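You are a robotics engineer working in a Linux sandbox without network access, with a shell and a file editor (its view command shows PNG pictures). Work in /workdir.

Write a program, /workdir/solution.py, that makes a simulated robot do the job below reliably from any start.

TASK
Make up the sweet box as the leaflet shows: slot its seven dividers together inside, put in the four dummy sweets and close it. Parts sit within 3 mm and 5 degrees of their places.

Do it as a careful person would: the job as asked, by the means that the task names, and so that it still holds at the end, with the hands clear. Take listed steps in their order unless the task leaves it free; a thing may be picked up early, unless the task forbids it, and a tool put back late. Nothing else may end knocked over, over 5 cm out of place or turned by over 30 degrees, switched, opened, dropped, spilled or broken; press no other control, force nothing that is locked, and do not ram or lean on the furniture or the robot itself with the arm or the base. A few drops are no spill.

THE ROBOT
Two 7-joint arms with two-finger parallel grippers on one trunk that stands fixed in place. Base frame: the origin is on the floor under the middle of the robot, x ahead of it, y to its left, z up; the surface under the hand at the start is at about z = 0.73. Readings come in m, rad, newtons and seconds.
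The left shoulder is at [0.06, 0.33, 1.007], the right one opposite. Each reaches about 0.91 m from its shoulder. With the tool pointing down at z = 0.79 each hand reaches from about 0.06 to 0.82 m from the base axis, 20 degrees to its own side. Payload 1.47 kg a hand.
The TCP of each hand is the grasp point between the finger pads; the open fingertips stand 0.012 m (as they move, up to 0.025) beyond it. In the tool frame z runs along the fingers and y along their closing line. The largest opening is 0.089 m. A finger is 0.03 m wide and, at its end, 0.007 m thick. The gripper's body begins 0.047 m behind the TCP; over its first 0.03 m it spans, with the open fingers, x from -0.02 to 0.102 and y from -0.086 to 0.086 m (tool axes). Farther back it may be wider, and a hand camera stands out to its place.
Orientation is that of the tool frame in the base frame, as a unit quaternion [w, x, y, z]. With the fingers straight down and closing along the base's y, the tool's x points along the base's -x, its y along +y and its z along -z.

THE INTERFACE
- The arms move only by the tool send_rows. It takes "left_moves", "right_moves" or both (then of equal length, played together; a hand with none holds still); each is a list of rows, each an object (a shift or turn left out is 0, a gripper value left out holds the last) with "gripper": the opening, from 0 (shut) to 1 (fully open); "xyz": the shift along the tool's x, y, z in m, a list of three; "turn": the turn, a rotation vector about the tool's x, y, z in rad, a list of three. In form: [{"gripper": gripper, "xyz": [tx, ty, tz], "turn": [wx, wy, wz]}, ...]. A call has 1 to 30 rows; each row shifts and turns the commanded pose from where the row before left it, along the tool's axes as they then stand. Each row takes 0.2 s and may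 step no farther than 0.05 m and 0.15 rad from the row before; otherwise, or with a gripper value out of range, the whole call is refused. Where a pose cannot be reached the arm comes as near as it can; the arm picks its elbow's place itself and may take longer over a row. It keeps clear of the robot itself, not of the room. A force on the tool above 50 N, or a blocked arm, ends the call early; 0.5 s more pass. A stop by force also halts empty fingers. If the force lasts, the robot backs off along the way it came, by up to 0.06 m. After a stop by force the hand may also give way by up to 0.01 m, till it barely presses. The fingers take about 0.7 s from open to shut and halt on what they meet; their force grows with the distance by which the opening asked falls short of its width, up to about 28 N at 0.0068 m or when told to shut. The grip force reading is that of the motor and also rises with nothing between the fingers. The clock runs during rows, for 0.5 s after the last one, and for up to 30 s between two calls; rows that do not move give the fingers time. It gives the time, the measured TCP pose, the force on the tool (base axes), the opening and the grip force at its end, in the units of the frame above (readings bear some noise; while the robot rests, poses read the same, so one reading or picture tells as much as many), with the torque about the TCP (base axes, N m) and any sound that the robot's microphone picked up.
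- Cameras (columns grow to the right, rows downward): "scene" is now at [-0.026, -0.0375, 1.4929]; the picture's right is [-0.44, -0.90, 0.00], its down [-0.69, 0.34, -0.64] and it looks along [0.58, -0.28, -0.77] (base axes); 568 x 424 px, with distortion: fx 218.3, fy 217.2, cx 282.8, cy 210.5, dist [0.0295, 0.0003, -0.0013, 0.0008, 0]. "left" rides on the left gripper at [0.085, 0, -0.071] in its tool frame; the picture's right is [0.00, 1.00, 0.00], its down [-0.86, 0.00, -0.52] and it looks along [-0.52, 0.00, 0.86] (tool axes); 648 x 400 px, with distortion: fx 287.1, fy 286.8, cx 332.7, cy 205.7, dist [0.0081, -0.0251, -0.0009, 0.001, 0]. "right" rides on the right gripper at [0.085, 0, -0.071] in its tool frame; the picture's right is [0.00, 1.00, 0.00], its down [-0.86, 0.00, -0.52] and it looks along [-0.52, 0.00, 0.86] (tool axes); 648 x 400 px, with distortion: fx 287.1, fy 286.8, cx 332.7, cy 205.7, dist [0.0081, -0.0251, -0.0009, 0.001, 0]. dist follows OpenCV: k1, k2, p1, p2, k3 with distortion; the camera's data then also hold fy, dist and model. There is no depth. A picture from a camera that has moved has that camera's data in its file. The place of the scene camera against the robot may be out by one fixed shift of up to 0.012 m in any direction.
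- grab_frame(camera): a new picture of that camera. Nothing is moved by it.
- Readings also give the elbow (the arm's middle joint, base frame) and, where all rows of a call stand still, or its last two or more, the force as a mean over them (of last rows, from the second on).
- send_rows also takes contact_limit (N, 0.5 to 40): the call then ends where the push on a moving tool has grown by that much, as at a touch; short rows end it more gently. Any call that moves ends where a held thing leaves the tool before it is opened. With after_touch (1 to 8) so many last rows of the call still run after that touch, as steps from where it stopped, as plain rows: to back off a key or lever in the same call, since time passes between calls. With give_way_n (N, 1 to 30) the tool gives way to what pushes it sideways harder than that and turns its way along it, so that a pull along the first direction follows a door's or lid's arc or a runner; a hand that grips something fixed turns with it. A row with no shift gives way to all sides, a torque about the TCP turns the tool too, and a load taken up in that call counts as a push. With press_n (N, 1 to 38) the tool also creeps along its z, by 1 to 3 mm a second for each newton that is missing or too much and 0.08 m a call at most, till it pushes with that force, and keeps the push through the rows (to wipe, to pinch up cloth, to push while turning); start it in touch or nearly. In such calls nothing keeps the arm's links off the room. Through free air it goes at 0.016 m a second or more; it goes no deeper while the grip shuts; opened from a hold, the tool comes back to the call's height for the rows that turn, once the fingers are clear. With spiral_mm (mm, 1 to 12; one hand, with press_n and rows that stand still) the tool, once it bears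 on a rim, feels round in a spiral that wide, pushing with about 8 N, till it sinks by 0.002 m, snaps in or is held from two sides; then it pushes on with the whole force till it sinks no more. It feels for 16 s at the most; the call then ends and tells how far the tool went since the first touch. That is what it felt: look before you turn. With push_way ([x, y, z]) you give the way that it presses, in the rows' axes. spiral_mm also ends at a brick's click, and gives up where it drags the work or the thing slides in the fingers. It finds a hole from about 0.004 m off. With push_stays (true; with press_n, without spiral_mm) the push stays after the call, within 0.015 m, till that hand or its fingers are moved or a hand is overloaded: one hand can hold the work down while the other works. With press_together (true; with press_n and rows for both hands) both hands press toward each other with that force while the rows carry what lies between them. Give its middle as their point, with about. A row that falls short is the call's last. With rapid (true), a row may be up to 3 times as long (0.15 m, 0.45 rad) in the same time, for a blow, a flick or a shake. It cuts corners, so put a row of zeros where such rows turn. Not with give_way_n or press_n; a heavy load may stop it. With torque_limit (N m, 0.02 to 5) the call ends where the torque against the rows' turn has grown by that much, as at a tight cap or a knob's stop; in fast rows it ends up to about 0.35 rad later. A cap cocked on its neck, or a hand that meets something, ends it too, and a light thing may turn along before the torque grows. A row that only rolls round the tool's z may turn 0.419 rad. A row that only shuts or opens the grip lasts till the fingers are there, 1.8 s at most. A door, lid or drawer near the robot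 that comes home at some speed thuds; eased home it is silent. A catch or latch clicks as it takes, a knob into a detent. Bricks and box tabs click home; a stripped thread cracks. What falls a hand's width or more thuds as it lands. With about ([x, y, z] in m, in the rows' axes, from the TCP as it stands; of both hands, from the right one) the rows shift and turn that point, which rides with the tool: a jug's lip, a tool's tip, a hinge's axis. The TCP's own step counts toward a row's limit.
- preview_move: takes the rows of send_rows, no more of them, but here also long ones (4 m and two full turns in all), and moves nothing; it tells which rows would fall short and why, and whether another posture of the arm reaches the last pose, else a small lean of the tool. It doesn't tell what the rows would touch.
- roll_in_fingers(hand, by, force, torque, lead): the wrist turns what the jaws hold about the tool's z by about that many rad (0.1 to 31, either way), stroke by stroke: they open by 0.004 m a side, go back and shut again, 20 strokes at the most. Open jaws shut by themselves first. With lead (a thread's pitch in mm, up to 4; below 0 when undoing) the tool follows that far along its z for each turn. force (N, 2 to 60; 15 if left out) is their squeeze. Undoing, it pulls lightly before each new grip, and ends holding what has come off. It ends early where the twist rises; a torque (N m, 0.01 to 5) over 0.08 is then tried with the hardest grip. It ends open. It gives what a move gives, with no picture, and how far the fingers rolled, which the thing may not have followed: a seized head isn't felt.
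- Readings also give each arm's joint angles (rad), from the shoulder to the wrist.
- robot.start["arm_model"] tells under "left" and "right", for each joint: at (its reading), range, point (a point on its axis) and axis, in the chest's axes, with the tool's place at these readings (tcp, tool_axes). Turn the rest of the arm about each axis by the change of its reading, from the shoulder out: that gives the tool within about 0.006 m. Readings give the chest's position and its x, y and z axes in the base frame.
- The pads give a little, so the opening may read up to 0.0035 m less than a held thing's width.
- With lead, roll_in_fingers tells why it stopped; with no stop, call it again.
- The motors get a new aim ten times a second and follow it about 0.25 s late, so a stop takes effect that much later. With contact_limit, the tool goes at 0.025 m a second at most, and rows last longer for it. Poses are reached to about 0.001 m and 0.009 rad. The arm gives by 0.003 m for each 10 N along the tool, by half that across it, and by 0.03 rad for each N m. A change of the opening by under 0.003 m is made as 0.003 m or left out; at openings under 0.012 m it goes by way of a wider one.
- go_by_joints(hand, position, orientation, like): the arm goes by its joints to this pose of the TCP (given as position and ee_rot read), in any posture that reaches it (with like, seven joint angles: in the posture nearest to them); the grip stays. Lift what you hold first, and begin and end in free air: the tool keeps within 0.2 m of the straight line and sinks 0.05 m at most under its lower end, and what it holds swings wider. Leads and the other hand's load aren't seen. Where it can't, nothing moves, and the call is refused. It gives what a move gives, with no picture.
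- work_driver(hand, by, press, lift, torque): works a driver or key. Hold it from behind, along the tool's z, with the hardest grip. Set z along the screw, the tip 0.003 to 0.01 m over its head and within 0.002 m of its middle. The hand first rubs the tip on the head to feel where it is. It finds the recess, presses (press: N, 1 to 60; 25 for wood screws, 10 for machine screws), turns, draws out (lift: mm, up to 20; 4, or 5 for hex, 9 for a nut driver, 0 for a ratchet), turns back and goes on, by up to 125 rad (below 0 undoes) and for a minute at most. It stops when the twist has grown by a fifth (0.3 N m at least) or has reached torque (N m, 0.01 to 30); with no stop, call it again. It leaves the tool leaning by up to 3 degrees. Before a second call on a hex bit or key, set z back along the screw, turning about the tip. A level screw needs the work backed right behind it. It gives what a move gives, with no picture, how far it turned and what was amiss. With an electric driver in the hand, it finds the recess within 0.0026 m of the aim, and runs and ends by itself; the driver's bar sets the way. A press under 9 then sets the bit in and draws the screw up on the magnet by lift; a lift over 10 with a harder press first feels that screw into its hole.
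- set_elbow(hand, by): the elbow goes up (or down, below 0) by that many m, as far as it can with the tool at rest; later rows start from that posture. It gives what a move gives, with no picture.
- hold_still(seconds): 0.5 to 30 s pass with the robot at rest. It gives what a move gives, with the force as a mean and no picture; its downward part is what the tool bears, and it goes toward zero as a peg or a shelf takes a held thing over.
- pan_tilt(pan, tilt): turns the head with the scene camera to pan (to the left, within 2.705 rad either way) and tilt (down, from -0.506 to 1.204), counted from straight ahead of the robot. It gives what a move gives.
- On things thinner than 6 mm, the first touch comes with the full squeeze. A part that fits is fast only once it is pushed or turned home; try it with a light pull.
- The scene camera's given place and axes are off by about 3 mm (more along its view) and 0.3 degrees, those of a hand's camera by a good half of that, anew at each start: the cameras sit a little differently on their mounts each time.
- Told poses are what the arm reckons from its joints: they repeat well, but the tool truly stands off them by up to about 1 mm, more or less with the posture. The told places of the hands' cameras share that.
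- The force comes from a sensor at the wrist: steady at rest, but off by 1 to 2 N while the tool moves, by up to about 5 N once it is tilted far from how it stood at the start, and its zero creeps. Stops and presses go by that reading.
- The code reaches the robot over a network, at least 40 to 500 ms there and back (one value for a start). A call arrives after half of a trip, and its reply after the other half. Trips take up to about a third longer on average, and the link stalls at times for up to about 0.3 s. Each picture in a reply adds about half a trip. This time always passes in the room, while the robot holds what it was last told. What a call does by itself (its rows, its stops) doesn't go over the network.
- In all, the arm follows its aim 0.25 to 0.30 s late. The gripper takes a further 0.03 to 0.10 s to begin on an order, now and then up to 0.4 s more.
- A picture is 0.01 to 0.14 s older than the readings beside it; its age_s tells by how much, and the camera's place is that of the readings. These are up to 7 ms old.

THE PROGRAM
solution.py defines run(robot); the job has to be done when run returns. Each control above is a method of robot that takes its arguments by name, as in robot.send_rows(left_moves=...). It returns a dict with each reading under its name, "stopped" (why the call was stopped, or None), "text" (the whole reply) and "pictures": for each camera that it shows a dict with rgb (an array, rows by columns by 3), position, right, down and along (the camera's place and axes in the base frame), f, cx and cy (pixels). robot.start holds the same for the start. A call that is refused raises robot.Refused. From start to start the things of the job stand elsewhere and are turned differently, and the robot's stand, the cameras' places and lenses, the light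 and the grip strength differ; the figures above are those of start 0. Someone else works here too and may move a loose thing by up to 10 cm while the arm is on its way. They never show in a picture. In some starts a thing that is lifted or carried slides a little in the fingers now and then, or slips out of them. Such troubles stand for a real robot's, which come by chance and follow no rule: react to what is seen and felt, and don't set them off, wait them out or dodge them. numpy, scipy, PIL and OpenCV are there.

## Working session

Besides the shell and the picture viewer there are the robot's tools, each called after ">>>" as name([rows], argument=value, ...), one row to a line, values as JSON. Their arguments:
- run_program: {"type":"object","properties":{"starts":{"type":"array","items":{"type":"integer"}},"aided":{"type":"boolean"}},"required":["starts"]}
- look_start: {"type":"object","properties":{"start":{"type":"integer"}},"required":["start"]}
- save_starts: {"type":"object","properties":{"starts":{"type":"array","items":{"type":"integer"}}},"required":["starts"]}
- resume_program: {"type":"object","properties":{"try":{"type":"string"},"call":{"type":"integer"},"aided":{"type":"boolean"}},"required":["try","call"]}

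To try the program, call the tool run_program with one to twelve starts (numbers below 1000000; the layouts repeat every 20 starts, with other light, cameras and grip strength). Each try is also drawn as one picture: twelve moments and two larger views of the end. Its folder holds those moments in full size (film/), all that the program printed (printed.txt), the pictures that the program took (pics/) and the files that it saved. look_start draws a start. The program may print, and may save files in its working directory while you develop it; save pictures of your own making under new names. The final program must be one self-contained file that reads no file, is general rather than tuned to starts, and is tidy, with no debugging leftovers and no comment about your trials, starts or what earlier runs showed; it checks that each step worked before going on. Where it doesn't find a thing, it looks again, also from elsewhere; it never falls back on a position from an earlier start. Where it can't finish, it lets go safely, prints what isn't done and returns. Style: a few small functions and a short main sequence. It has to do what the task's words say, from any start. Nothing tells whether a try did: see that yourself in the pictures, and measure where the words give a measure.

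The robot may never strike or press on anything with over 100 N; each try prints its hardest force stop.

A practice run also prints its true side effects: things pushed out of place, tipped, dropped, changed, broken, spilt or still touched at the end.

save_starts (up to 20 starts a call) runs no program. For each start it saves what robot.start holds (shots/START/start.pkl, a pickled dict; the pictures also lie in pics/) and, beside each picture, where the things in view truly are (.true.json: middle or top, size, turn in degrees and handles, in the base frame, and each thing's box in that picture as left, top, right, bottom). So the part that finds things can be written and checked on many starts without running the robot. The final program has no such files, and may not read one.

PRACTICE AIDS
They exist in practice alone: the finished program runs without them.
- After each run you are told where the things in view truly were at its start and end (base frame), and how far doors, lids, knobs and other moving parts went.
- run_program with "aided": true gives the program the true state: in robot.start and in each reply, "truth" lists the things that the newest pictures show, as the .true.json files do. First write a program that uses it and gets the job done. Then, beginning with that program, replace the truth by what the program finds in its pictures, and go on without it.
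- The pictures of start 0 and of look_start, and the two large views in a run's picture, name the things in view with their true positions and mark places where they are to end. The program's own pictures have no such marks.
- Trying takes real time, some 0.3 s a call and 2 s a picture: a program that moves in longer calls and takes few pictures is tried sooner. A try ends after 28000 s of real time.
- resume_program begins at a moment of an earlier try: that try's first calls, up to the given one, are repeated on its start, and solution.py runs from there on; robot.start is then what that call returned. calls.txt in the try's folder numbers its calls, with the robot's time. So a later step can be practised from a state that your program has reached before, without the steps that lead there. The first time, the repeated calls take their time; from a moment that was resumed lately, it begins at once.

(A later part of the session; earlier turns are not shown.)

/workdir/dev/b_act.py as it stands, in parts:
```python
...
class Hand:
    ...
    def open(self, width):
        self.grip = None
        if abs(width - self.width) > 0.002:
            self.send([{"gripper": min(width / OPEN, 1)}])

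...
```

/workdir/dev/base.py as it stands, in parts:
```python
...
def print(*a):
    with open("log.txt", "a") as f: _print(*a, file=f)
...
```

>>> resume_program(try="021_start10", call=569, aided=true)

```text
start 10: the program ran to its end; ended at 1334 s after 417 calls; force stops 0; side effects: none; picture: runs/027_start10/film.png
truly, at the start (base frame, m): long divider middle [0.328, 0.13, 0.751], turned -90.0 degrees; long divider middle [0.436, 0.13, 0.751], turned -90.0 degrees; long divider middle [0.508, 0.13, 0.751], turned -90.0 degrees; short divider middle [0.292, 0.13, 0.751], turned -90.0 degrees; short divider middle [0.364, 0.13, 0.751], turned -90.0 degrees; short divider middle [0.4, 0.13, 0.751], turned -90.0 degrees; short divider middle [0.472, 0.13, 0.751], turned -90.0 degrees; green dummy sweet middle [0.654, 0.126, 0.744], turned -179.0 degrees; blue dummy sweet middle [0.525, -0.218, 0.753], turned 85.0 degrees; green dummy sweet middle [0.525, -0.063, 0.753], turned -112.0 degrees; blue dummy sweet middle [0.538, -0.01, 0.753], turned 116.0 degrees; window lid middle [0.326, -0.379, 0.758], turned 79.0 degrees; sweet box middle [0.365, -0.105, 0.755], turned -90.0 degrees; divider board middle [0.4, -0.105, 0.739], turned -90.0 degrees; sweet box leaflet middle [0.7, -0.168, 0.863], turned -99.0 degrees
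truly, at the end (base frame, m): long divider middle [0.333, -0.093, 0.754], turned -83.0 degrees; long divider middle [0.367, -0.088, 0.754], turned -83.0 degrees; long divider middle [0.401, -0.084, 0.754], turned -83.0 degrees; short divider middle [0.369, -0.105, 0.754], turned -173.0 degrees; short divider middle [0.373, -0.139, 0.754], turned -173.0 degrees; short divider middle [0.365, -0.071, 0.754], turned 7.0 degrees; short divider middle [0.361, -0.037, 0.754], turned 7.0 degrees; green dummy sweet middle [0.654, 0.126, 0.744], turned -179.0 degrees; blue dummy sweet middle [0.524, -0.218, 0.753], turned 85.0 degrees; green dummy sweet middle [0.524, -0.063, 0.753], turned -112.0 degrees; blue dummy sweet middle [0.537, -0.01, 0.753], turned 116.0 degrees; window lid middle [0.326, -0.379, 0.758], turned 79.0 degrees; sweet box middle [0.367, -0.088, 0.755], turned -83.0 degrees; divider board middle [0.399, -0.105, 0.739], turned -90.0 degrees
66 mishap hand_over stopped in row 5 (right hand): the held thing left the tool; the comma
116 mishap hand_over the hands do not meet
184 mishap hand_over the hands do not meet
233 mishap hand_over stopped in row 9 (right hand): the held thing left the tool; the comma
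```

```bash
cd /workdir/dev; python summ.py 027; grep "choose\|take " ../runs/027*/log.txt | cut -c1-220
```

```text
027_start10  | S:RH {66   ! heard thud} {66   ! STOP stopped in row 5 (right hand): the held thing left the too} <66 hand_over stopped in row 5 (right hand): the held thing left> | S:LH <116 hand_over the hands do not meet> | S:LH <184 hand_over the hands do not meet> | S:RH {233   ! heard thud} {233   ! STOP stopped in row 9 (right hand): the held thing left the to} <233 hand_over stopped in row 9 (right hand): the held thing left> | S:R 8 p-0 | S:RH 7 p-0 | S:LH 8 p-0 END 417
50   choose ('right', array([0.356, 0.036, 0.741]), array([15.8, -0.3, 91.1]), 'grip', 'pinch [ 0.015  0.023 -0.   ] 0.0240', 'crowd 0.4', 'twist 221 strain 1.50')
62   take 0.024 18.1 F [-0.7, -1.4, 2.9]
84   choose ('left', array([0.435, 0.065, 0.752]), array([-66.1,   7.8,  74.2]), 'grip', 'pinch [0.023 0.02  0.006] 0.0236', 'crowd 0.3', 'twist 147 strain 0.30')
93   take 0.0232 17.3 F [-0.2, 0.4, -0.1]
152   choose ('left', array([0.436, 0.064, 0.752]), array([-65.1,   8.9,  81.1]), 'grip', 'pinch [0.023 0.021 0.003] 0.0240', 'crowd 1.0', 'twist 149 strain 0.31')
161   take 0.024 17.7 F [-0.6, 0.5, -0.3]
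218   choose ('right', array([0.358, 0.034, 0.741]), array([ 20.4,  -0.1, -89. ]), 'grip', 'pinch [ 0.023 -0.023  0.   ] 0.0240', 'crowd 1.5', 'twist 215 strain 1.33')
229   take 0.024 17.9 F [-0.9, -0.5, 0.4]
251   choose ('right', array([0.398, 0.131, 0.751]), array([90.2,  0. ,  0. ]), 'grip', 1, 'crowd 0.0', 'twist 145 strain 0.27')
263   take 0.002 22.5 F [-0.4, -0.4, 0.0]
285   choose ('right', array([0.421, 0.035, 0.747]), array([  8.7,  -4. , -79.9]), 'grip', 'pinch [ 0.065 -0.021  0.004] 0.0240', 'crowd 0.0', 'twist 209 strain 1.21')
294   take 0.024 17.6 F [0.2, -0.3, -0.2]
319   take 0.002 22.0 F [-0.1, 0.7, -0.3]
345   choose ('left', array([0.438, 0.064, 0.748]), array([-66.8,   5.9, 104.9]), 'grip', 'pinch [ 0.015  0.02  -0.005] 0.0237', 'crowd 0.0', 'twist 145 strain 0.28')
354   take 0.024 18.1 F [-0.1, 0.7, -0.1]
382   take 0.0032 22.9 F [-0.2, -0.9, 0.4]
```

```bash
cd /workdir/dev; awk '($1>=58 && $1<=67)||($1>=89 && $1<=125)||($1>=157 && $1<=185)||($1>=225 && $1<=234)||($1>=350 && $1<=390)' ../runs/027_start10/log.txt | grep -v "overview\|look_over\|take_stock\|free_hands\|put_in\|pick_up [lr][ei][fg]\|sight\|measure_box\|survey" | cut -c1-200; python - <<'E'
import json
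for l in open('../runs/027_start10/trace.jsonl'):
    e=json.loads(l)
    if e['n'] in (61,62,63,65,66,228,229,230,232,233):
        r=e['r']; h='right' if 'right_moves' in e['kw'] else 'left'
        print(e['n'],len(e['kw'][h+'_moves']),r['clock'],r[h+'_position'],r[h+'_gripper_width'],r[h+'_grip_force'],r[h+'_ft_force'])
E
```

```text
58    fit pick_up short divider q0.91 [0.3561 0.035  0.7408] [15.9 -0.4 91.1] d [-0.5 -0.2  1. ] [-0.1  0.2  0. ] err [-0.9 -0.   0.8] T yaw -164.0 tilt 90
60   feel True left [ 0.  -0.2  2.9] z 0.7669 F [-0.4, -1.5, 1.0] M [0.14, -0.04, 0.06]
62   take 0.024 18.1 F [-0.7, -1.4, 2.9]
63 hand_over right short divider
65    fit measure_hold short divider q0.91 [0.3564 0.035  0.8174] [15.8 -0.4 91.1] d [ 0.3 -0.4 -0.1] [ 0.1 -0.4  0.1] err [-0.6 -0.   0.4] T yaw -164.0 tilt 90
66   ! heard thud
66   ! STOP stopped in row 5 (right hand): the held thing left the tool; the commanded pose is now the measured one
66 MISHAP in hand_over stopped in row 5 (right hand): the held thing left the tool; the commanded pose is now the measured one
89    fit pick_up short divider q0.80 [0.4348 0.065  0.7528] [-66.1   8.6  74.1] d [-0.1  0.8  1. ] [-0.1  0.2 -0.8] err [-0.2  1.   0.8] T yaw -66.0 tilt 73
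91   feel False left [-0.5  0.7 -0.5] z 0.7689 F [-0.1, 0.4, -0.3] M [-0.05, -0.06, 0.0]
93   take 0.0232 17.3 F [-0.2, 0.4, -0.1]
94 hand_over left short divider
96    fit measure_hold short divider q0.89 [0.4345 0.064  0.829 ] [-65.5   8.3  72.5] d [ 1.1 -0.5  0.7] [-1.9  0.3  0.4] err [-0.5  1.   0. ] T yaw -65.0 tilt 70
104    fit measure_hold short divider q0.70 [0.4395 0.0604 0.8798] [-36.7  15.3  31.9] d [-0.1 -0.4 -0.4] [-2.2 -0.   0.6] err [-0.5  0.4 -0.2] T yaw -36.0 tilt 35
116   feel True left [ 0.   0.1 22.1] z 0.9211 F [-0.1, -2.6, 1.2] M [0.13, -0.12, 0.01]
116 MISHAP in hand_over the hands do not meet
121   jump right [ 0.331 -0.45   1.   ]
157    fit pick_up short divider q0.80 [0.4356 0.0632 0.7531] [-65.1   9.2  81.1] d [0.2 0.7 0.5] [ 0.   0.1 -0.3] err [-0.4  0.2  1.1] T yaw -65.0 tilt 79
159   feel False left [-0.   0.2 -0.3] z 0.7704 F [-0.5, 0.5, 0.1] M [-0.05, -0.09, 0.0]
161   take 0.024 17.7 F [-0.6, 0.5, -0.3]
162 hand_over left short divider
164    fit measure_hold short divider q0.90 [0.435  0.0635 0.8279] [-64.5   9.2  81.2] d [-0.1 -0.3  1. ] [-0.5  0.7  0.1] err [-1.   0.5  0.9] T yaw -64.0 tilt 78
172    fit measure_hold short divider q0.67 [0.4399 0.06   0.8789] [-35.1  14.9  37. ] d [-0.1 -0.6 -0.4] [-1.6 -0.1  0.4] err [-1.1  0.  -0.1] T yaw -35.0 tilt 38
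184   feel True left [-0.1 -0.7 21.1] z 0.9176 F [-1.6, -1.4, 0.9] M [0.14, -0.09, 0.06]
184 MISHAP in hand_over the hands do not meet
225    fit pick_up short divider q0.97 [0.3575 0.0331 0.7405] [ 20.6   0.1 -89. ] d [-0.5  0.6 -0.9] [-0.1 -0.1  0.2] err [-0.5  0.1  0.5] T yaw -160.0 tilt 90
227   feel True left [0.1 0.1 3.7] z 0.7672 F [-1.0, -0.6, 0.9] M [0.07, -0.07, 0.02]
229   take 0.024 17.9 F [-0.9, -0.5, 0.4]
230 hand_over right short divider
232    fit measure_hold short divider q0.90 [0.3561 0.0329 0.8162] [ 20.   -1.3 -88.5] d [-0.6  0.7  0.4] [ 0.1  0.8 -1.4] err [-0.9 -0.1  0.2] T yaw -160.0 tilt 90
233   ! heard thud
233   ! STOP stopped in row 9 (right hand): the held thing left the tool; the commanded pose is now the measured one
233 MISHAP in hand_over stopped in row 9 (right hand): the held thing left the tool; the commanded pose is now the measured one
350    fit pick_up short divider q0.91 [0.4374 0.0633 0.7501] [-66.7   5.8 104.4] d [ 0.2  1.8 -0.1] [-0.5  0.1  0. ] err [-0.6  0.3  2.1] T yaw -67.0 tilt 93
352   feel False left [-0.5 -0.1 -0.1] z 0.7689 F [-0.1, 0.5, -0.1] M [-0.07, -0.05, 0.02]
354   take 0.024 18.1 F [-0.1, 0.7, -0.1]
355 hand_over left short divider
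357    fit measure_hold short divider q0.93 [0.437  0.0634 0.8268] [-67.8   6.9 103. ] d [-0.1  0.5  0.3] [-1.2 -1.4 -0.8] err [-1.   0.4  2.8] T yaw -68.0 tilt 90
363    fit measure_hold short divider q0.53 [0.4422 0.0594 0.8791] [-33.8  12.5  50.3] d [ 2.  -0.  -0.3] [ 0.   0.1 -0.4] err [2.2 0.4 1.1] T yaw -33.0 tilt 39
371   feel False left [-0.8 -0.2 -0.2] z 0.9018 F [-0.4, -0.8, 0.4] M [0.06, -0.11, 0.06]
382   take 0.0032 22.9 F [-0.2, -0.9, 0.4]
387   jump left [0.33 0.45 1.  ]
387 insert right short divider
61 1 864.2 [0.3698, 0.0389, 0.7673] 0.024 17.4 [-0.7, -1.6, 3.1]
62 1 865.0 [0.3698, 0.0389, 0.7673] 0.024 18.1 [-0.7, -1.4, 2.9]
63 2 866.3 [0.3697, 0.0388, 0.8447] 0.024 17.9 [-0.4, -1.0, 0.1]Traceback (most recent call last):
  File "<stdin>", line 6, in <module>
KeyError: 'left_moves'
```

```bash
cd /workdir/dev; ls; cat build.sh; wc -l a_see.py b_act.py; cat a_see.py
```

```text
a_see.py
b_act.py
base.py
build.sh
bundle.py
bundle_x.pkl
c_dev.py
core0.py
d.py
d1.py
d_drop.py
dbg.py
ed.py
events.py
ex1.py
ex10.py
ex2.py
ex3.py
ex4.py
ex5.py
ex6.py
ex7.py
ex8.py
ex9.py
geo.py
mont.py
samples.py
show.py
spy.py
summ.py
t1.py
t10.py
t11.py
t12.py
t13.py
t14.py
t15.py
t16.py
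t17.py
t18.py
t19.py
t2.py
t3.py
t4.py
t5.py
t6.py
t7.py
t8.py
t9.py
v1_a.py
v1_b.py
v1_final.py
#!/bin/sh
cd /workdir/dev
if [ "$1" = final ]; then cat a_see.py b_act.py > ../solution.py; else cat a_see.py b_act.py c_dev.py $1 > ../solution.py; fi
python -m pyflakes ../solution.py 2>/dev/null | head
  472 a_see.py
  535 b_act.py
 1007 total
"""Makes up the sweet box: three long dividers, four short ones, four dummy sweets, the lid."""
from collections import Counter
from copy import copy
from dataclasses import dataclass
from itertools import product

import cv2
import numpy as np
from numpy.linalg import inv, norm
from scipy.spatial import ConvexHull
from scipy.spatial.transform import Rotation

# ---------------------------------------------------------------- poses (4 x 4 matrices, metres, degrees)


def shift(x=0.0, y=0.0, z=0.0):
    pose = np.eye(4)
    pose[:3, 3] = x, y, z
    return pose


def turn(axis, degrees):
    pose = np.eye(4)
    pose[:3, :3] = Rotation.from_euler(axis, degrees, degrees=True).as_matrix()
    return pose


def frame(origin, x_axis, z_axis):
    pose = shift(*origin)
    pose[:3, :3] = Rotation.from_matrix(np.c_[x_axis, np.cross(z_axis, x_axis), z_axis]).as_matrix()
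    return pose


def nudge(steps):
    """Poses from rows of a shift and a rotation vector."""
    poses = np.tile(np.eye(4), (len(steps), 1, 1))
    poses[:, :3, 3] = steps[:, :3]
    poses[:, :3, :3] = Rotation.from_rotvec(steps[:, 3:]).as_matrix()
    return poses


def difference(start, end):
    """Shift and rotation vector that lead from start to end, in the axes of start."""
    step = inv(start) @ end
    return np.r_[step[:3, 3], Rotation.from_matrix(step[:3, :3]).as_rotvec()]


def spread(x, y, z, about_x, about_y, about_z):
    """An uncertainty of a pose, from millimetres and degrees."""
    return np.r_[np.array([x, y, z]) / 1000, np.radians([about_x, about_y, about_z])] + 1e-6


def carry(pose, points):
    return points @ pose[..., :3, :3].swapaxes(-1, -2) + pose[..., None, :3, 3]


def ramp(value, zero, one):
    return np.clip((value - zero) / (one - zero), 0, 1)


# ---------------------------------------------------------------- shapes of the things


def block(x, y, z):
    """Corners of a block in mm: each side is a (low, high) pair, or a half size."""
    return np.array(list(product(*[side if np.ndim(side) else (-side, side) for side in (x, y, z)]))) / 1000


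def drum(*rings):
    """Corners of a round body from (radius, height) pairs in mm."""
    angles = np.arange(20) * np.pi / 10
    return np.array([[r * np.cos(a), r * np.sin(a), z] for r, z in rings for a in angles]) / 1000


def depth_in(corners, points):
    """How deep points lie in the convex body with these corners (below zero: outside)."""
    planes = ConvexHull(corners).equations
    return -(points @ planes[:, :3].T + planes[:, 3]).max(-1)


def skin(corners, count):
    """Evenly strewn points on a convex body, each with its normal scaled by the area it stands for."""
    hull = ConvexHull(corners)
    a, b, c = corners[hull.simplices].swapaxes(0, 1)
    area = np.cumsum(norm(np.cross(b - a, c - a), axis=1)) / 2
    k = np.arange(count) + 0.5
    face = np.searchsorted(area, k / count * area[-1])
    weights = k[:, None] * [0.7549, 0.5698] % 1
    weights = np.where(weights.sum(1, keepdims=True) > 1, 1 - weights, weights)
    points = a[face] + weights[:, :1] * (b - a)[face] + weights[:, 1:] * (c - a)[face]
    return points, hull.equations[face, :3] * area[-1] / count


def fingertip(width):
    """How far the fingertips stand beyond the TCP at this opening."""
    return np.sqrt(0.0547 ** 2 - (width / 2 - 0.0094) ** 2) - 0.0296


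def finger_blocks(width):
    """Tip, root and linkage of both fingers, in the tool frame."""
    tip, pad = 1000 * fingertip(width), 500 * width
    parts = [block(15.3, (pad, pad + 8), (tip - 25, tip)), block(15.3, (pad, pad + 14), (tip - 50, tip - 25)),
             np.r_[block(17, (pad + 3, pad + 26), (tip - 50, tip - 44)), block(17, (15, 62), (-50, -47))]]
    return [part * [1, side, 1] for part in parts for side in (-1, 1)]


@dataclass(eq=False)
class Grip:
    """A way to hold a thing. With a final one it can be put in its place."""
    tool: np.ndarray
    span: float
    opening: float
    squeeze: float
    cost: float
    final: bool


def grip(tips, x_axis, z_axis, span, opening, cost=0.0, final=False, pitch=0):
    """A grip from where the fingertips lie on the thing, its width there and the opening to come with (mm)."""
    tool = frame(np.array(tips) / 1000, x_axis, z_axis) @ turn("y", pitch) @ shift(z=-fingertip(span / 1000))
    return Grip(tool, span / 1000, opening / 1000, (span - 6) / 1000 * (span > 18), cost, final)


@dataclass(eq=False)
class Kind:
    """What a thing looks like and how it is handled.

    solids: coloured convex bodies (later ones cover earlier ones); outlines: those that have sharp edges;
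    rests: how it may lie, the usual way first; lean: how far it may tilt from these; spins: turns that leave it
    as it is; play: how far it may be from where the fingers took it; slots: points in a divider's slots.
    """
    name: str
    solids: list
    outlines: list
    rests: tuple = ()
    lean: float = 1
    spins: tuple = (0, 180)
    grips: tuple = ()
    play: tuple = ()
    slots: tuple = ()

    def __post_init__(self):
        self.corners = self.outlines[0][1]
        points, normals = skin(self.corners, 1500)
        self.walls = points[abs(normals[:, 2]) < 0.9 * norm(normals, axis=1)]
        self.patches = []
        for k, (colour, corners, count) in enumerate(self.solids):
            points, normals = skin(corners, count)
            bare = np.ones(count, bool)
            for other, (_, cover, _) in enumerate(self.solids):
                bare &= depth_in(cover, points) < (-1e-4 if other > k else 1e-4)
            self.patches.append((colour, points[bare], normals[bare]))


@dataclass(eq=False)
class Thing:
    """A thing that was found; share tells how much of its outline showed."""
    kind: Kind
    pose: np.ndarray
    share: float = 1


TABLE_Z = 0.73
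BOARD_Z = TABLE_Z + 0.009
OPEN = 0.0888
X, Y, Z = np.eye(3)


def rest(height, roll=0):
    return shift(z=height) @ turn("x", roll)


def divider(name, length, depth, slots):
    plate = block(length / 2, 1, 12)
    rests = [rest(BOARD_Z + z, roll) for z in (0.012, 0.002, 0.028) for roll in (0, 45, 90, 90, 135)]
    grips = [grip((x, 0, 12 - depth), X, -Z, 2, 20, x / 20, final=True) for x in (0, 22)]
    grips += [grip((22, 0, -4), X, Z, 2, 20, 3)]
    return Kind(name, [("gold", plate, 90)], [("gold", plate)], rests, 12, (0, 180), grips,
                (3, 0.5, 0.5, 0.2, 0.3, 0.3), np.array(slots) / 1000)


def pinches(kind, pose):
    """Grips on the long edges of a divider that lies or leans at this pose, with the closing line level.

    The tool leans, so that the fingertips' corners get hold of a divider on the bare board too.
    """
    down = -pose[2, :3] * (0, 1, 1) / norm(pose[2, 1:3])
    _, flat, steep = abs(down)
    span = 24 * flat + 2 * steep
    return [grip(x * X + 12 * steep * down, X, down, span, span + 9, 3 + x / 40 + 8 * steep ** 2, pitch=pitch)
            for x in np.arange(24, 1000 * kind.corners.max() - 8, 8) for pitch in (-20, 20) if steep < 0.9]


def sweet(colour):
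    cup, cap = drum((12.1, -13.75), (13.75, -0.75)), drum((12.3, -0.75), (12.3, 10.6), (11.4, 12.8), (9.2, 13.75))
    rests = [rest(BOARD_Z + z, roll) for z in (0.012, 0.005, 0.04) for roll in (0, 90, 180)]
    grips = [grip((0, 0, 5.75 + abs(pitch) / 15), X, -Z, 24.5, 44, abs(pitch) / 15, True, pitch) for pitch in PITCHES]
    grips += [grip((0, 0, -5 - abs(pitch) / 15), X, Z, 26, 44, 3 + abs(pitch) / 15, False, pitch) for pitch in PITCHES]
    grips += [grip((0, 0, 9.5), X, -Z, 24.5, 33, 1.5, True)]
    grips += [grip((7, 0, -14), side * Z, X, 27, 44, 3) for side in (-1, 1)]
    return Kind(colour + " sweet", [("brown", cup, 60), (colour, np.r_[cap, drum((12.3, -2))], 50)],
                [("sweet", np.r_[cup, cap]), (colour, cap)], rests, 1, range(0, 360, 15), grips,
                (1, 0.5, 2.5, 0.5, 1, 0))


PITCHES = (0, -15, 15, -30, 30)
LONG = divider("long divider", 175, 11, [(x, 0, 7) for x in (-51, -17, 17, 51)])
SHORT = divider("short divider", 132, 8, [(x, 0, -7) for x in (-34, 0, 34)])
BLUE, GREEN = sweet("blue"), sweet("green")
DIVIDERS, SWEETS = (LONG, SHORT), (BLUE, GREEN)
NECK = block(90.5, 69.4, (-18, 0))
BOX = Kind("box", [("wood", block(120, 100, (-33.1, -33)), 200), ("maroon", block(94, 73, (-33, -18)), 200),
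                   ("white", NECK, 150)], [("white", NECK)], [rest(BOARD_Z + 0.033)])
RAIL = Kind("rail", [], [("brown", block(5, 125, (0, 9)))])
LID_BODY, WINDOW = block(94, 73, (-22, 0)), block(77, 56, (-0.01, 0))
LID = Kind("lid", [("maroon", LID_BODY, 400), ("glass", WINDOW, 80), ("gold", block(8, 73, (0, 0.5)), 30)],
           [("maroon", LID_BODY), ("glass", WINDOW)], [rest(BOARD_Z + z) for z in (0.022, 0.015, 0.035, 0.045, 0.055)], 5,
           grips=[grip((0, 0, 4), X, -Z, 18, 44, final=True)], play=(3, 1, 3, 1, 2, 1.5))
SHEET = carry(turn("y", 30), block((0, 1), 210, (0, 306)))
SHEET_FOOT = carry(turn("y", 30), block((0, 1), 210, (0, 130)))
LEAFLET = Kind("leaflet", [("bare", block((-60, 0), 260, (0, 0.1)), 80), ("bare", block((0, 120), (210, 260), (0, 0.1)), 30),
                           ("bare", block((0, 120), (-260, -210), (0, 0.1)), 30), ("print", SHEET_FOOT, 120)],
               [("print", SHEET)], [rest(TABLE_Z)])

CAMERA = frame((0.08515, 0, -0.07072), (0, 1, 0), (-0.51712, 0, 0.85591))
FINGERS = Kind("open fingers", [], [
    ("black", carry(inv(CAMERA), np.r_[block(15.21, (44.95 * side, 46 * side), (-14, 10.78)),
                                       block(14.62, (46 * side, 52.37 * side), (-14, 10.33))])) for side in (-1, 1)])


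# ---------------------------------------------------------------- seeing

WOOD_HUE, TABLE_HUE = (0.165, -0.3), (-0.21, -0.2)
CONTRAST = {"gold": (0, 0.74, -1), "maroon": (1, -1.5, 0.4), "glass": (-1, 1.5, -0.4), "white": (0, 0, 1),
            "black": (-0.3, -0.4, -0.3), "blue": (-1, 0, 1), "green": (-1, 1, 0), "print": (1, 0, 0),
            "sweet": ((-0.3, -0.7, 0), (-1, 0, 1), (-1, 1, 0), (1, -1, 0))}


def balance(colours):
    """Gains that take a camera's cast and exposure out, from colours seen on the table and its wooden board."""
    logs = np.log(colours + 6)
    hues = logs[:, ::2] - logs[:, 1:2]
    casts = np.array(list(product(np.arange(-0.16, 0.17, 0.01), repeat=2)))
    wood, table = (norm(hues - hue - casts[:, None], axis=2) < 0.04 for hue in (WOOD_HUE, TABLE_HUE))
    best = np.argmax(np.sqrt(wood.sum(1)) + np.sqrt(table.sum(1)))
    level = np.median(np.r_[colours[wood[best], 1], colours[table[best], 1] * 1.25, 120])
    return np.float32(np.exp(np.insert(-casts[best], 1, 0)) * 120 / level)


def colour_maps(rgb):
    """For each colour of the job, how well each pixel has it (0 to 1)."""
    r, g, b = np.log(rgb + 6).transpose(2, 0, 1)
    red, blue, light = r - g, b - g, rgb.max(2)
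    maps = {"gold": ramp(-blue - 1.2 * red, 0.18, 0.3) * ramp(red, -0.02, 0.08),
            "maroon": ramp(red + blue, 0.24, 0.4) * ramp(red, 0.1, 0.25),
            "white": ramp(np.hypot(red - 0.03, blue + 0.04), 0.2, 0.1) * ramp(light, 40, 55),
            "black": ramp(light, 75, 50),
            "wood": ramp(np.hypot(red - WOOD_HUE[0], blue - WOOD_HUE[1]), 0.16, 0.08),
            "table": ramp(np.hypot(red - TABLE_HUE[0], blue - TABLE_HUE[1]), 0.18, 0.1),
            "blue": ramp(blue - red, 0.25, 0.5) * ramp(blue, 0.05, 0.2),
            "green": ramp(-red, 0.35, 0.55) * ramp(-blue, 0.1, 0.3)}
    maps["brown"] = ramp(red + blue, -0.04, 0.04) * ramp(red + blue, 0.45, 0.3) * ramp(red, 0.12, 0.22)
    maps["sweet"] = np.minimum(maps["brown"] + maps["blue"] + maps["green"] + ramp(light, 65, 45), 1)
    maps["brown"] = np.maximum(maps["brown"], maps["gold"] / 2)
    maps["glass"] = 1 - maps["maroon"]
    maps["bare"] = np.maximum(maps["table"], maps["wood"])
    maps["print"] = 1 - maps["bare"]
    return maps


def sample(image, pixels):
    pixels = np.float32(pixels)
    return cv2.remap(image, pixels[..., 0], pixels[..., 1], cv2.INTER_LINEAR)


class View:
    """A picture, its camera, and which of its pixels may be trusted."""

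    def __init__(self, picture, correction=np.eye(4), gains=None):
        self.told = frame(picture["position"], picture["right"], picture["along"])
        self.camera = self.told @ correction
        self.focal = np.array([picture["f"], picture.get("fy", picture["f"])])
        self.centre = np.array([picture["cx"], picture["cy"]])
        self.lens = picture.get("dist", [0] * 5)
        rgb = cv2.GaussianBlur(np.float32(picture["rgb"]), (0, 0), 0.7)
        if gains is None:
            table = self.pixels(shift(z=BOARD_Z), np.mgrid[0.32:0.75:0.012, -0.5:0.4:0.012, 0:1].reshape(3, -1).T)
            colours = sample(rgb, table[None])[0]
            gains = balance(colours[colours.min(1) > 20])
        self.gains, self.rgb = gains, rgb * gains
        self.maps = colour_maps(self.rgb)
        self.seen = np.ones(self.rgb.shape[:2], np.float32)
        self.box = shift(z=-1)

    def distort(self, xy):
        k1, k2, p1, p2, k3 = self.lens
        xy2 = np.minimum(xy * xy, 1.6)
        r2 = xy2[..., :1] + xy2[..., 1:]
        skew = 2 * xy[..., :1] * xy[..., 1:] * [p1, p2] + (r2 + 2 * xy2) * [p2, p1]
        return xy * (1 + r2 * (k1 + r2 * (k2 + r2 * k3))) + skew

    def rays(self, pose, points):
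        local = carry(inv(self.camera) @ pose, points)
        return local[..., :2] / np.maximum(local[..., 2:], 0.005)

    def pixels(self, pose, points):
        return self.distort(self.rays(pose, points)) * self.focal + self.centre

    def ground(self, pixels, heights):
        """The points at these heights that the pixels show."""
        xy = (pixels - self.centre) / self.focal
        way = np.c_[2 * xy - self.distort(xy), np.ones(len(xy))] @ self.camera[:3, :3].T
        return self.camera[:3, 3] + way * ((heights - self.camera[2, 3]) / np.minimum(way[:, 2], -0.05))[:, None]

    def outline(self, pose, corners, count=90):
        """Points along the outline of a convex body, their pixels and the outward directions there."""
        rays = self.rays(pose, corners)
        ring = cv2.convexHull(np.float32(rays), returnPoints=False)[:, 0]
        ring = np.r_[ring, ring[0]]
        run = np.r_[0, np.cumsum(norm(np.diff(rays[ring], axis=0), axis=1) ** 0.7)]
        at = np.interp((np.arange(count) + 0.5) / count * run[-1], run, np.arange(len(ring)))
        side = np.diff(corners[ring], axis=0)[at.astype(int)]
        points = corners[ring][at.astype(int)] + side * (0.04 + 0.92 * (at % 1))[:, None]
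        pixels = self.pixels(pose, points)
        along = self.pixels(pose, points + side * 0.01) - pixels
        return points, pixels, along[:, ::-1] * [1, -1] / (norm(along, axis=1, keepdims=True) + 1e-9)

    def hide(self, pose, corners, margin=2):
        """Takes what a known body covers out of account."""
        _, pixels, outward = self.outline(pose, corners)
        rim = np.r_[pixels + margin * outward, self.pixels(pose, corners)]
        cv2.fillConvexPoly(self.seen, cv2.convexHull(np.int32(np.clip(rim, -5000, 5000).round())), 0)

    def without(self, things):
        """This view with the things taken out of account."""
        view = copy(self)
        view.seen = self.seen.copy()
        for thing in things:
            view.hide(thing.pose, thing.kind.corners, 5 if thing.kind is LID else 2)
        return view

    def past_box(self, pose, points):
        """Which points of a thing at this pose the box's wall does not cover."""
        points, eye = carry(inv(self.box) @ pose, points), (inv(self.box) @ self.camera)[:3, 3]
        at_rim = points + (eye - points) * np.maximum(points[..., 2:] / (points[..., 2:] - eye[2]), 0)
        return np.equal(*((abs(at[..., :2]) < (0.0895, 0.0684)).all(-1) for at in (points, at_rim)))

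    def edges(self, colour, pixels, outward, reach):
        """How far out from each pixel the colour ends, whether it does, and whether that place is in sight."""
        steps = np.arange(-reach - 3, reach + 3.1, 0.5)
        lines = pixels[:, None] + steps[:, None] * outward[:, None]
        tint, seen = sample(self.maps[colour], lines), sample(self.seen, lines) > 0.99
        deeper = sample(self.maps[colour], lines - 2 * outward[:, None])
        level = sample(self.rgb, lines) @ np.atleast_2d(CONTRAST[colour]).T
        drop = (np.maximum(tint, deeper)[:, :-8] - tint[:, 8:]) * (seen[:, :-8] & seen[:, 8:])
        sharp = np.maximum(level[:, 2:-6] - level[:, 6:-2], 0).max(2)
        strength = ramp(drop, 0.15, 0.5) * sharp * np.exp(-0.5 * (steps[4:-4] / reach) ** 2)
        rows, best = np.arange(len(pixels)), strength[:, 2:-2].argmax(1) + 2
        best += np.argmax([sharp[rows, best + k] for k in (-1, 0, 1)], axis=0) - 1
        a, b, c = (sharp[rows, best + k] for k in (-1, 0, 1))
        offset = steps[best + 4] + np.clip(0.25 * (a - c) / np.minimum(a - 2 * b + c, -1e-3), -0.5, 0.5)
        middle = len(steps) // 2
        return offset, strength[rows, best] > 3, seen[:, middle - 4:middle + 5].all(1)


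def fit(views, kind, guess, doubt):
    """The pose near the guess at which the kind's outlines lie on the pictures' edges, and the share that do."""
    pose = guess
    probes = nudge(np.eye(6) * 1e-5)
    far = 2 * doubt[:2].max() * views[0].focal[0] / max(norm(guess[:3, 3] - views[0].camera[:3, 3]), 0.1)
    for reach in np.geomspace(np.clip(far, 3, 30), 2, 7):
        slopes, offsets, found, in_sight = [], [], [], []
        for (colour, corners), view in product(kind.outlines, views):
            points, pixels, outward = view.outline(pose, corners)
            offset, edge, seen = view.edges(colour, pixels, outward, reach)
            edge, seen = (marks & view.past_box(pose, points) for marks in (edge, seen))
            slopes.append((((view.pixels(pose @ probes, points) - pixels) * outward).sum(-1).T * 1e5)[edge])
            offsets.append(offset[edge])
            found.append(edge & seen & (abs(offset) < 1.5))
            in_sight.append(seen)
        slopes, offsets, step = np.concatenate(slopes), np.concatenate(offsets), np.zeros(6)
        for width in (reach / 2, reach / 4, reach / 4):
            weighted = slopes.T * (0.25 / (width ** 2 + (offsets - slopes @ step) ** 2))
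            step = np.linalg.solve(weighted @ slopes + np.diag(doubt ** -2),
                                   weighted @ offsets + difference(pose, guess) / doubt ** 2)
        pose = pose @ nudge(step[None])[0]
    found, in_sight = (np.reshape(marks, (len(kind.outlines), -1)).sum(1) for marks in (found, in_sight))
    return pose, max(found / np.maximum(in_sight, 30))


def likeness(views, kind, poses):
    """For each pose, the area of the kind's skin that has the right colour less that which has a wrong one."""
    total = np.zeros(len(poses))
    for view in views:
        eye = carry(inv(poses), view.camera[None, :3, 3])[:, 0]
        for colour, points, normals in kind.patches:
            facing = np.maximum(eye @ normals.T - (points * normals).sum(1), 0) / norm(eye, axis=1, keepdims=True)
            right = sample((2 * view.maps[colour] - 1) * view.seen, view.pixels(poses, points))
            total += (facing * right * view.past_box(poses, points)).sum(1)
    return total


def search(views, kind, rests, area):
    """The pose in the area (a middle and a radius) that is most like the kind, or None.

    Guesses put a point of the kind on a pixel of its colour; the best of them are varied ever less.
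    """
    rng, poses = np.random.default_rng(0), []
    for view, (colour, points, _) in product(views, kind.patches):
        pixels = np.argwhere(view.maps[colour] * view.seen > 0.7)[:, ::-1]
        pixels = pixels[norm(view.ground(pixels, BOARD_Z + 0.015)[:, :2] - area[0], axis=1) < area[1]]
        if len(pixels) > 10:
            count = 800 * (len(rests) + 2) // len(views)
            guesses = nudge(rng.uniform(0, 2 * np.pi, (count, 1)) * [0, 0, 0, 0, 0, 1]) @ rng.choice(rests, count)
            anchors = carry(guesses, rng.choice(points, (count, 1)))[:, 0]
            guesses[:, :3, 3] += view.ground(rng.choice(pixels, count), anchors[:, 2]) - anchors
            poses.extend(guesses)
    if not poses:
        return None, 0
    poses, size, sway = np.array(poses), norm(kind.corners, axis=1).max(), len(rests) > 1
    for scale in np.geomspace(1, 0.1, 6 + 2 * len(rests)):
        poses = poses[np.argsort(-likeness(views, kind, poses))]
        apart = np.unique((poses[:, :3, 3] / (0.25 * size * scale)).round(), axis=0, return_index=True)[1]
        best = np.repeat(poses[np.sort(apart)[:int(5 + 40 * scale)]], 25, axis=0)
        change = rng.normal(size=(len(best), 6)) * (rng.random((len(best), 6)) < 0.5) * scale
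        change[::25] = 0
        change = nudge(change * spread(150 * size, 150 * size, 6 * sway, kind.lean * sway, kind.lean * sway, 8))
        poses = best.copy()
        poses[:, :3, :3] = change[:, :3, :3] @ best[:, :3, :3]
        poses[:, :3, 3] += change[:, :3, 3]
    scores = likeness(views, kind, poses)
    return poses[scores.argmax()], scores.max()


def levelled(kind, pose):
    """The pose of a thing that stands on the board or the table, freed of the small errors of a fit."""
    for ground in (BOARD_Z, TABLE_Z):
        height = ground - kind.corners[:, 2].min()
        if pose[2, 2] > np.cos(np.radians(4)) and -0.0045 < pose[2, 3] - height < 0.006:
            return frame((*pose[:2, 3], height), (*pose[:2, 0], 0), Z)
    return pose


def with_slots_in_place(views, kind, pose):
    """A divider's pose or that pose turned over, whichever has its slots where the pictures show them."""
    def marks(candidate):
        lines = kind.slots[:, None] + np.linspace(-0.005, 0.005, 11)[:, None] * X
        pixels = [view.pixels(candidate, lines) for view in views]
        return sum(np.ptp(sample(view.rgb, at), axis=1).sum(1) @ sample(view.seen, at).min(1)
                   for view, at in zip(views, pixels))
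    return max((pose, pose @ turn("x", 180)), key=marks)


def survey(views, known, wanted, area):
    """The wanted things in the area, beside the known ones: first those that stand as they should, then others."""
    things = []
    for usual in (True, False):
        ruled_out = []
        while (kinds := wanted - Counter(thing.kind for thing in things)) and len(ruled_out) < 3:
            rest_of = [view.without(known + things + ruled_out) for view in views]
            pose, score, kind = max((search(rest_of, kind, kind.rests[:1] if usual else kind.rests, area) + (kind,)
                                     for kind in kinds), key=lambda found: found[1])
            if score < 0.06 * sum(norm(normals, axis=1).sum() for _, _, normals in kind.patches):
                break
            lean = 1 if usual else kind.lean
            pose, share = fit(rest_of, kind, pose, spread(4, 3, 3, lean, min(lean, 4), 3))
            if kind in DIVIDERS and pose[2, 2] < 0.95:
                pose = with_slots_in_place(views, kind, pose)
            twice = kind in SWEETS and any(norm((thing.pose - pose)[:3, 3]) < 0.02 for thing in known + things)
            good = share > (0.82 if usual else 0.45 if kind in SWEETS else 0.55) and not twice
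            (things if good else ruled_out).append(Thing(kind, pose, share))
    return things
```

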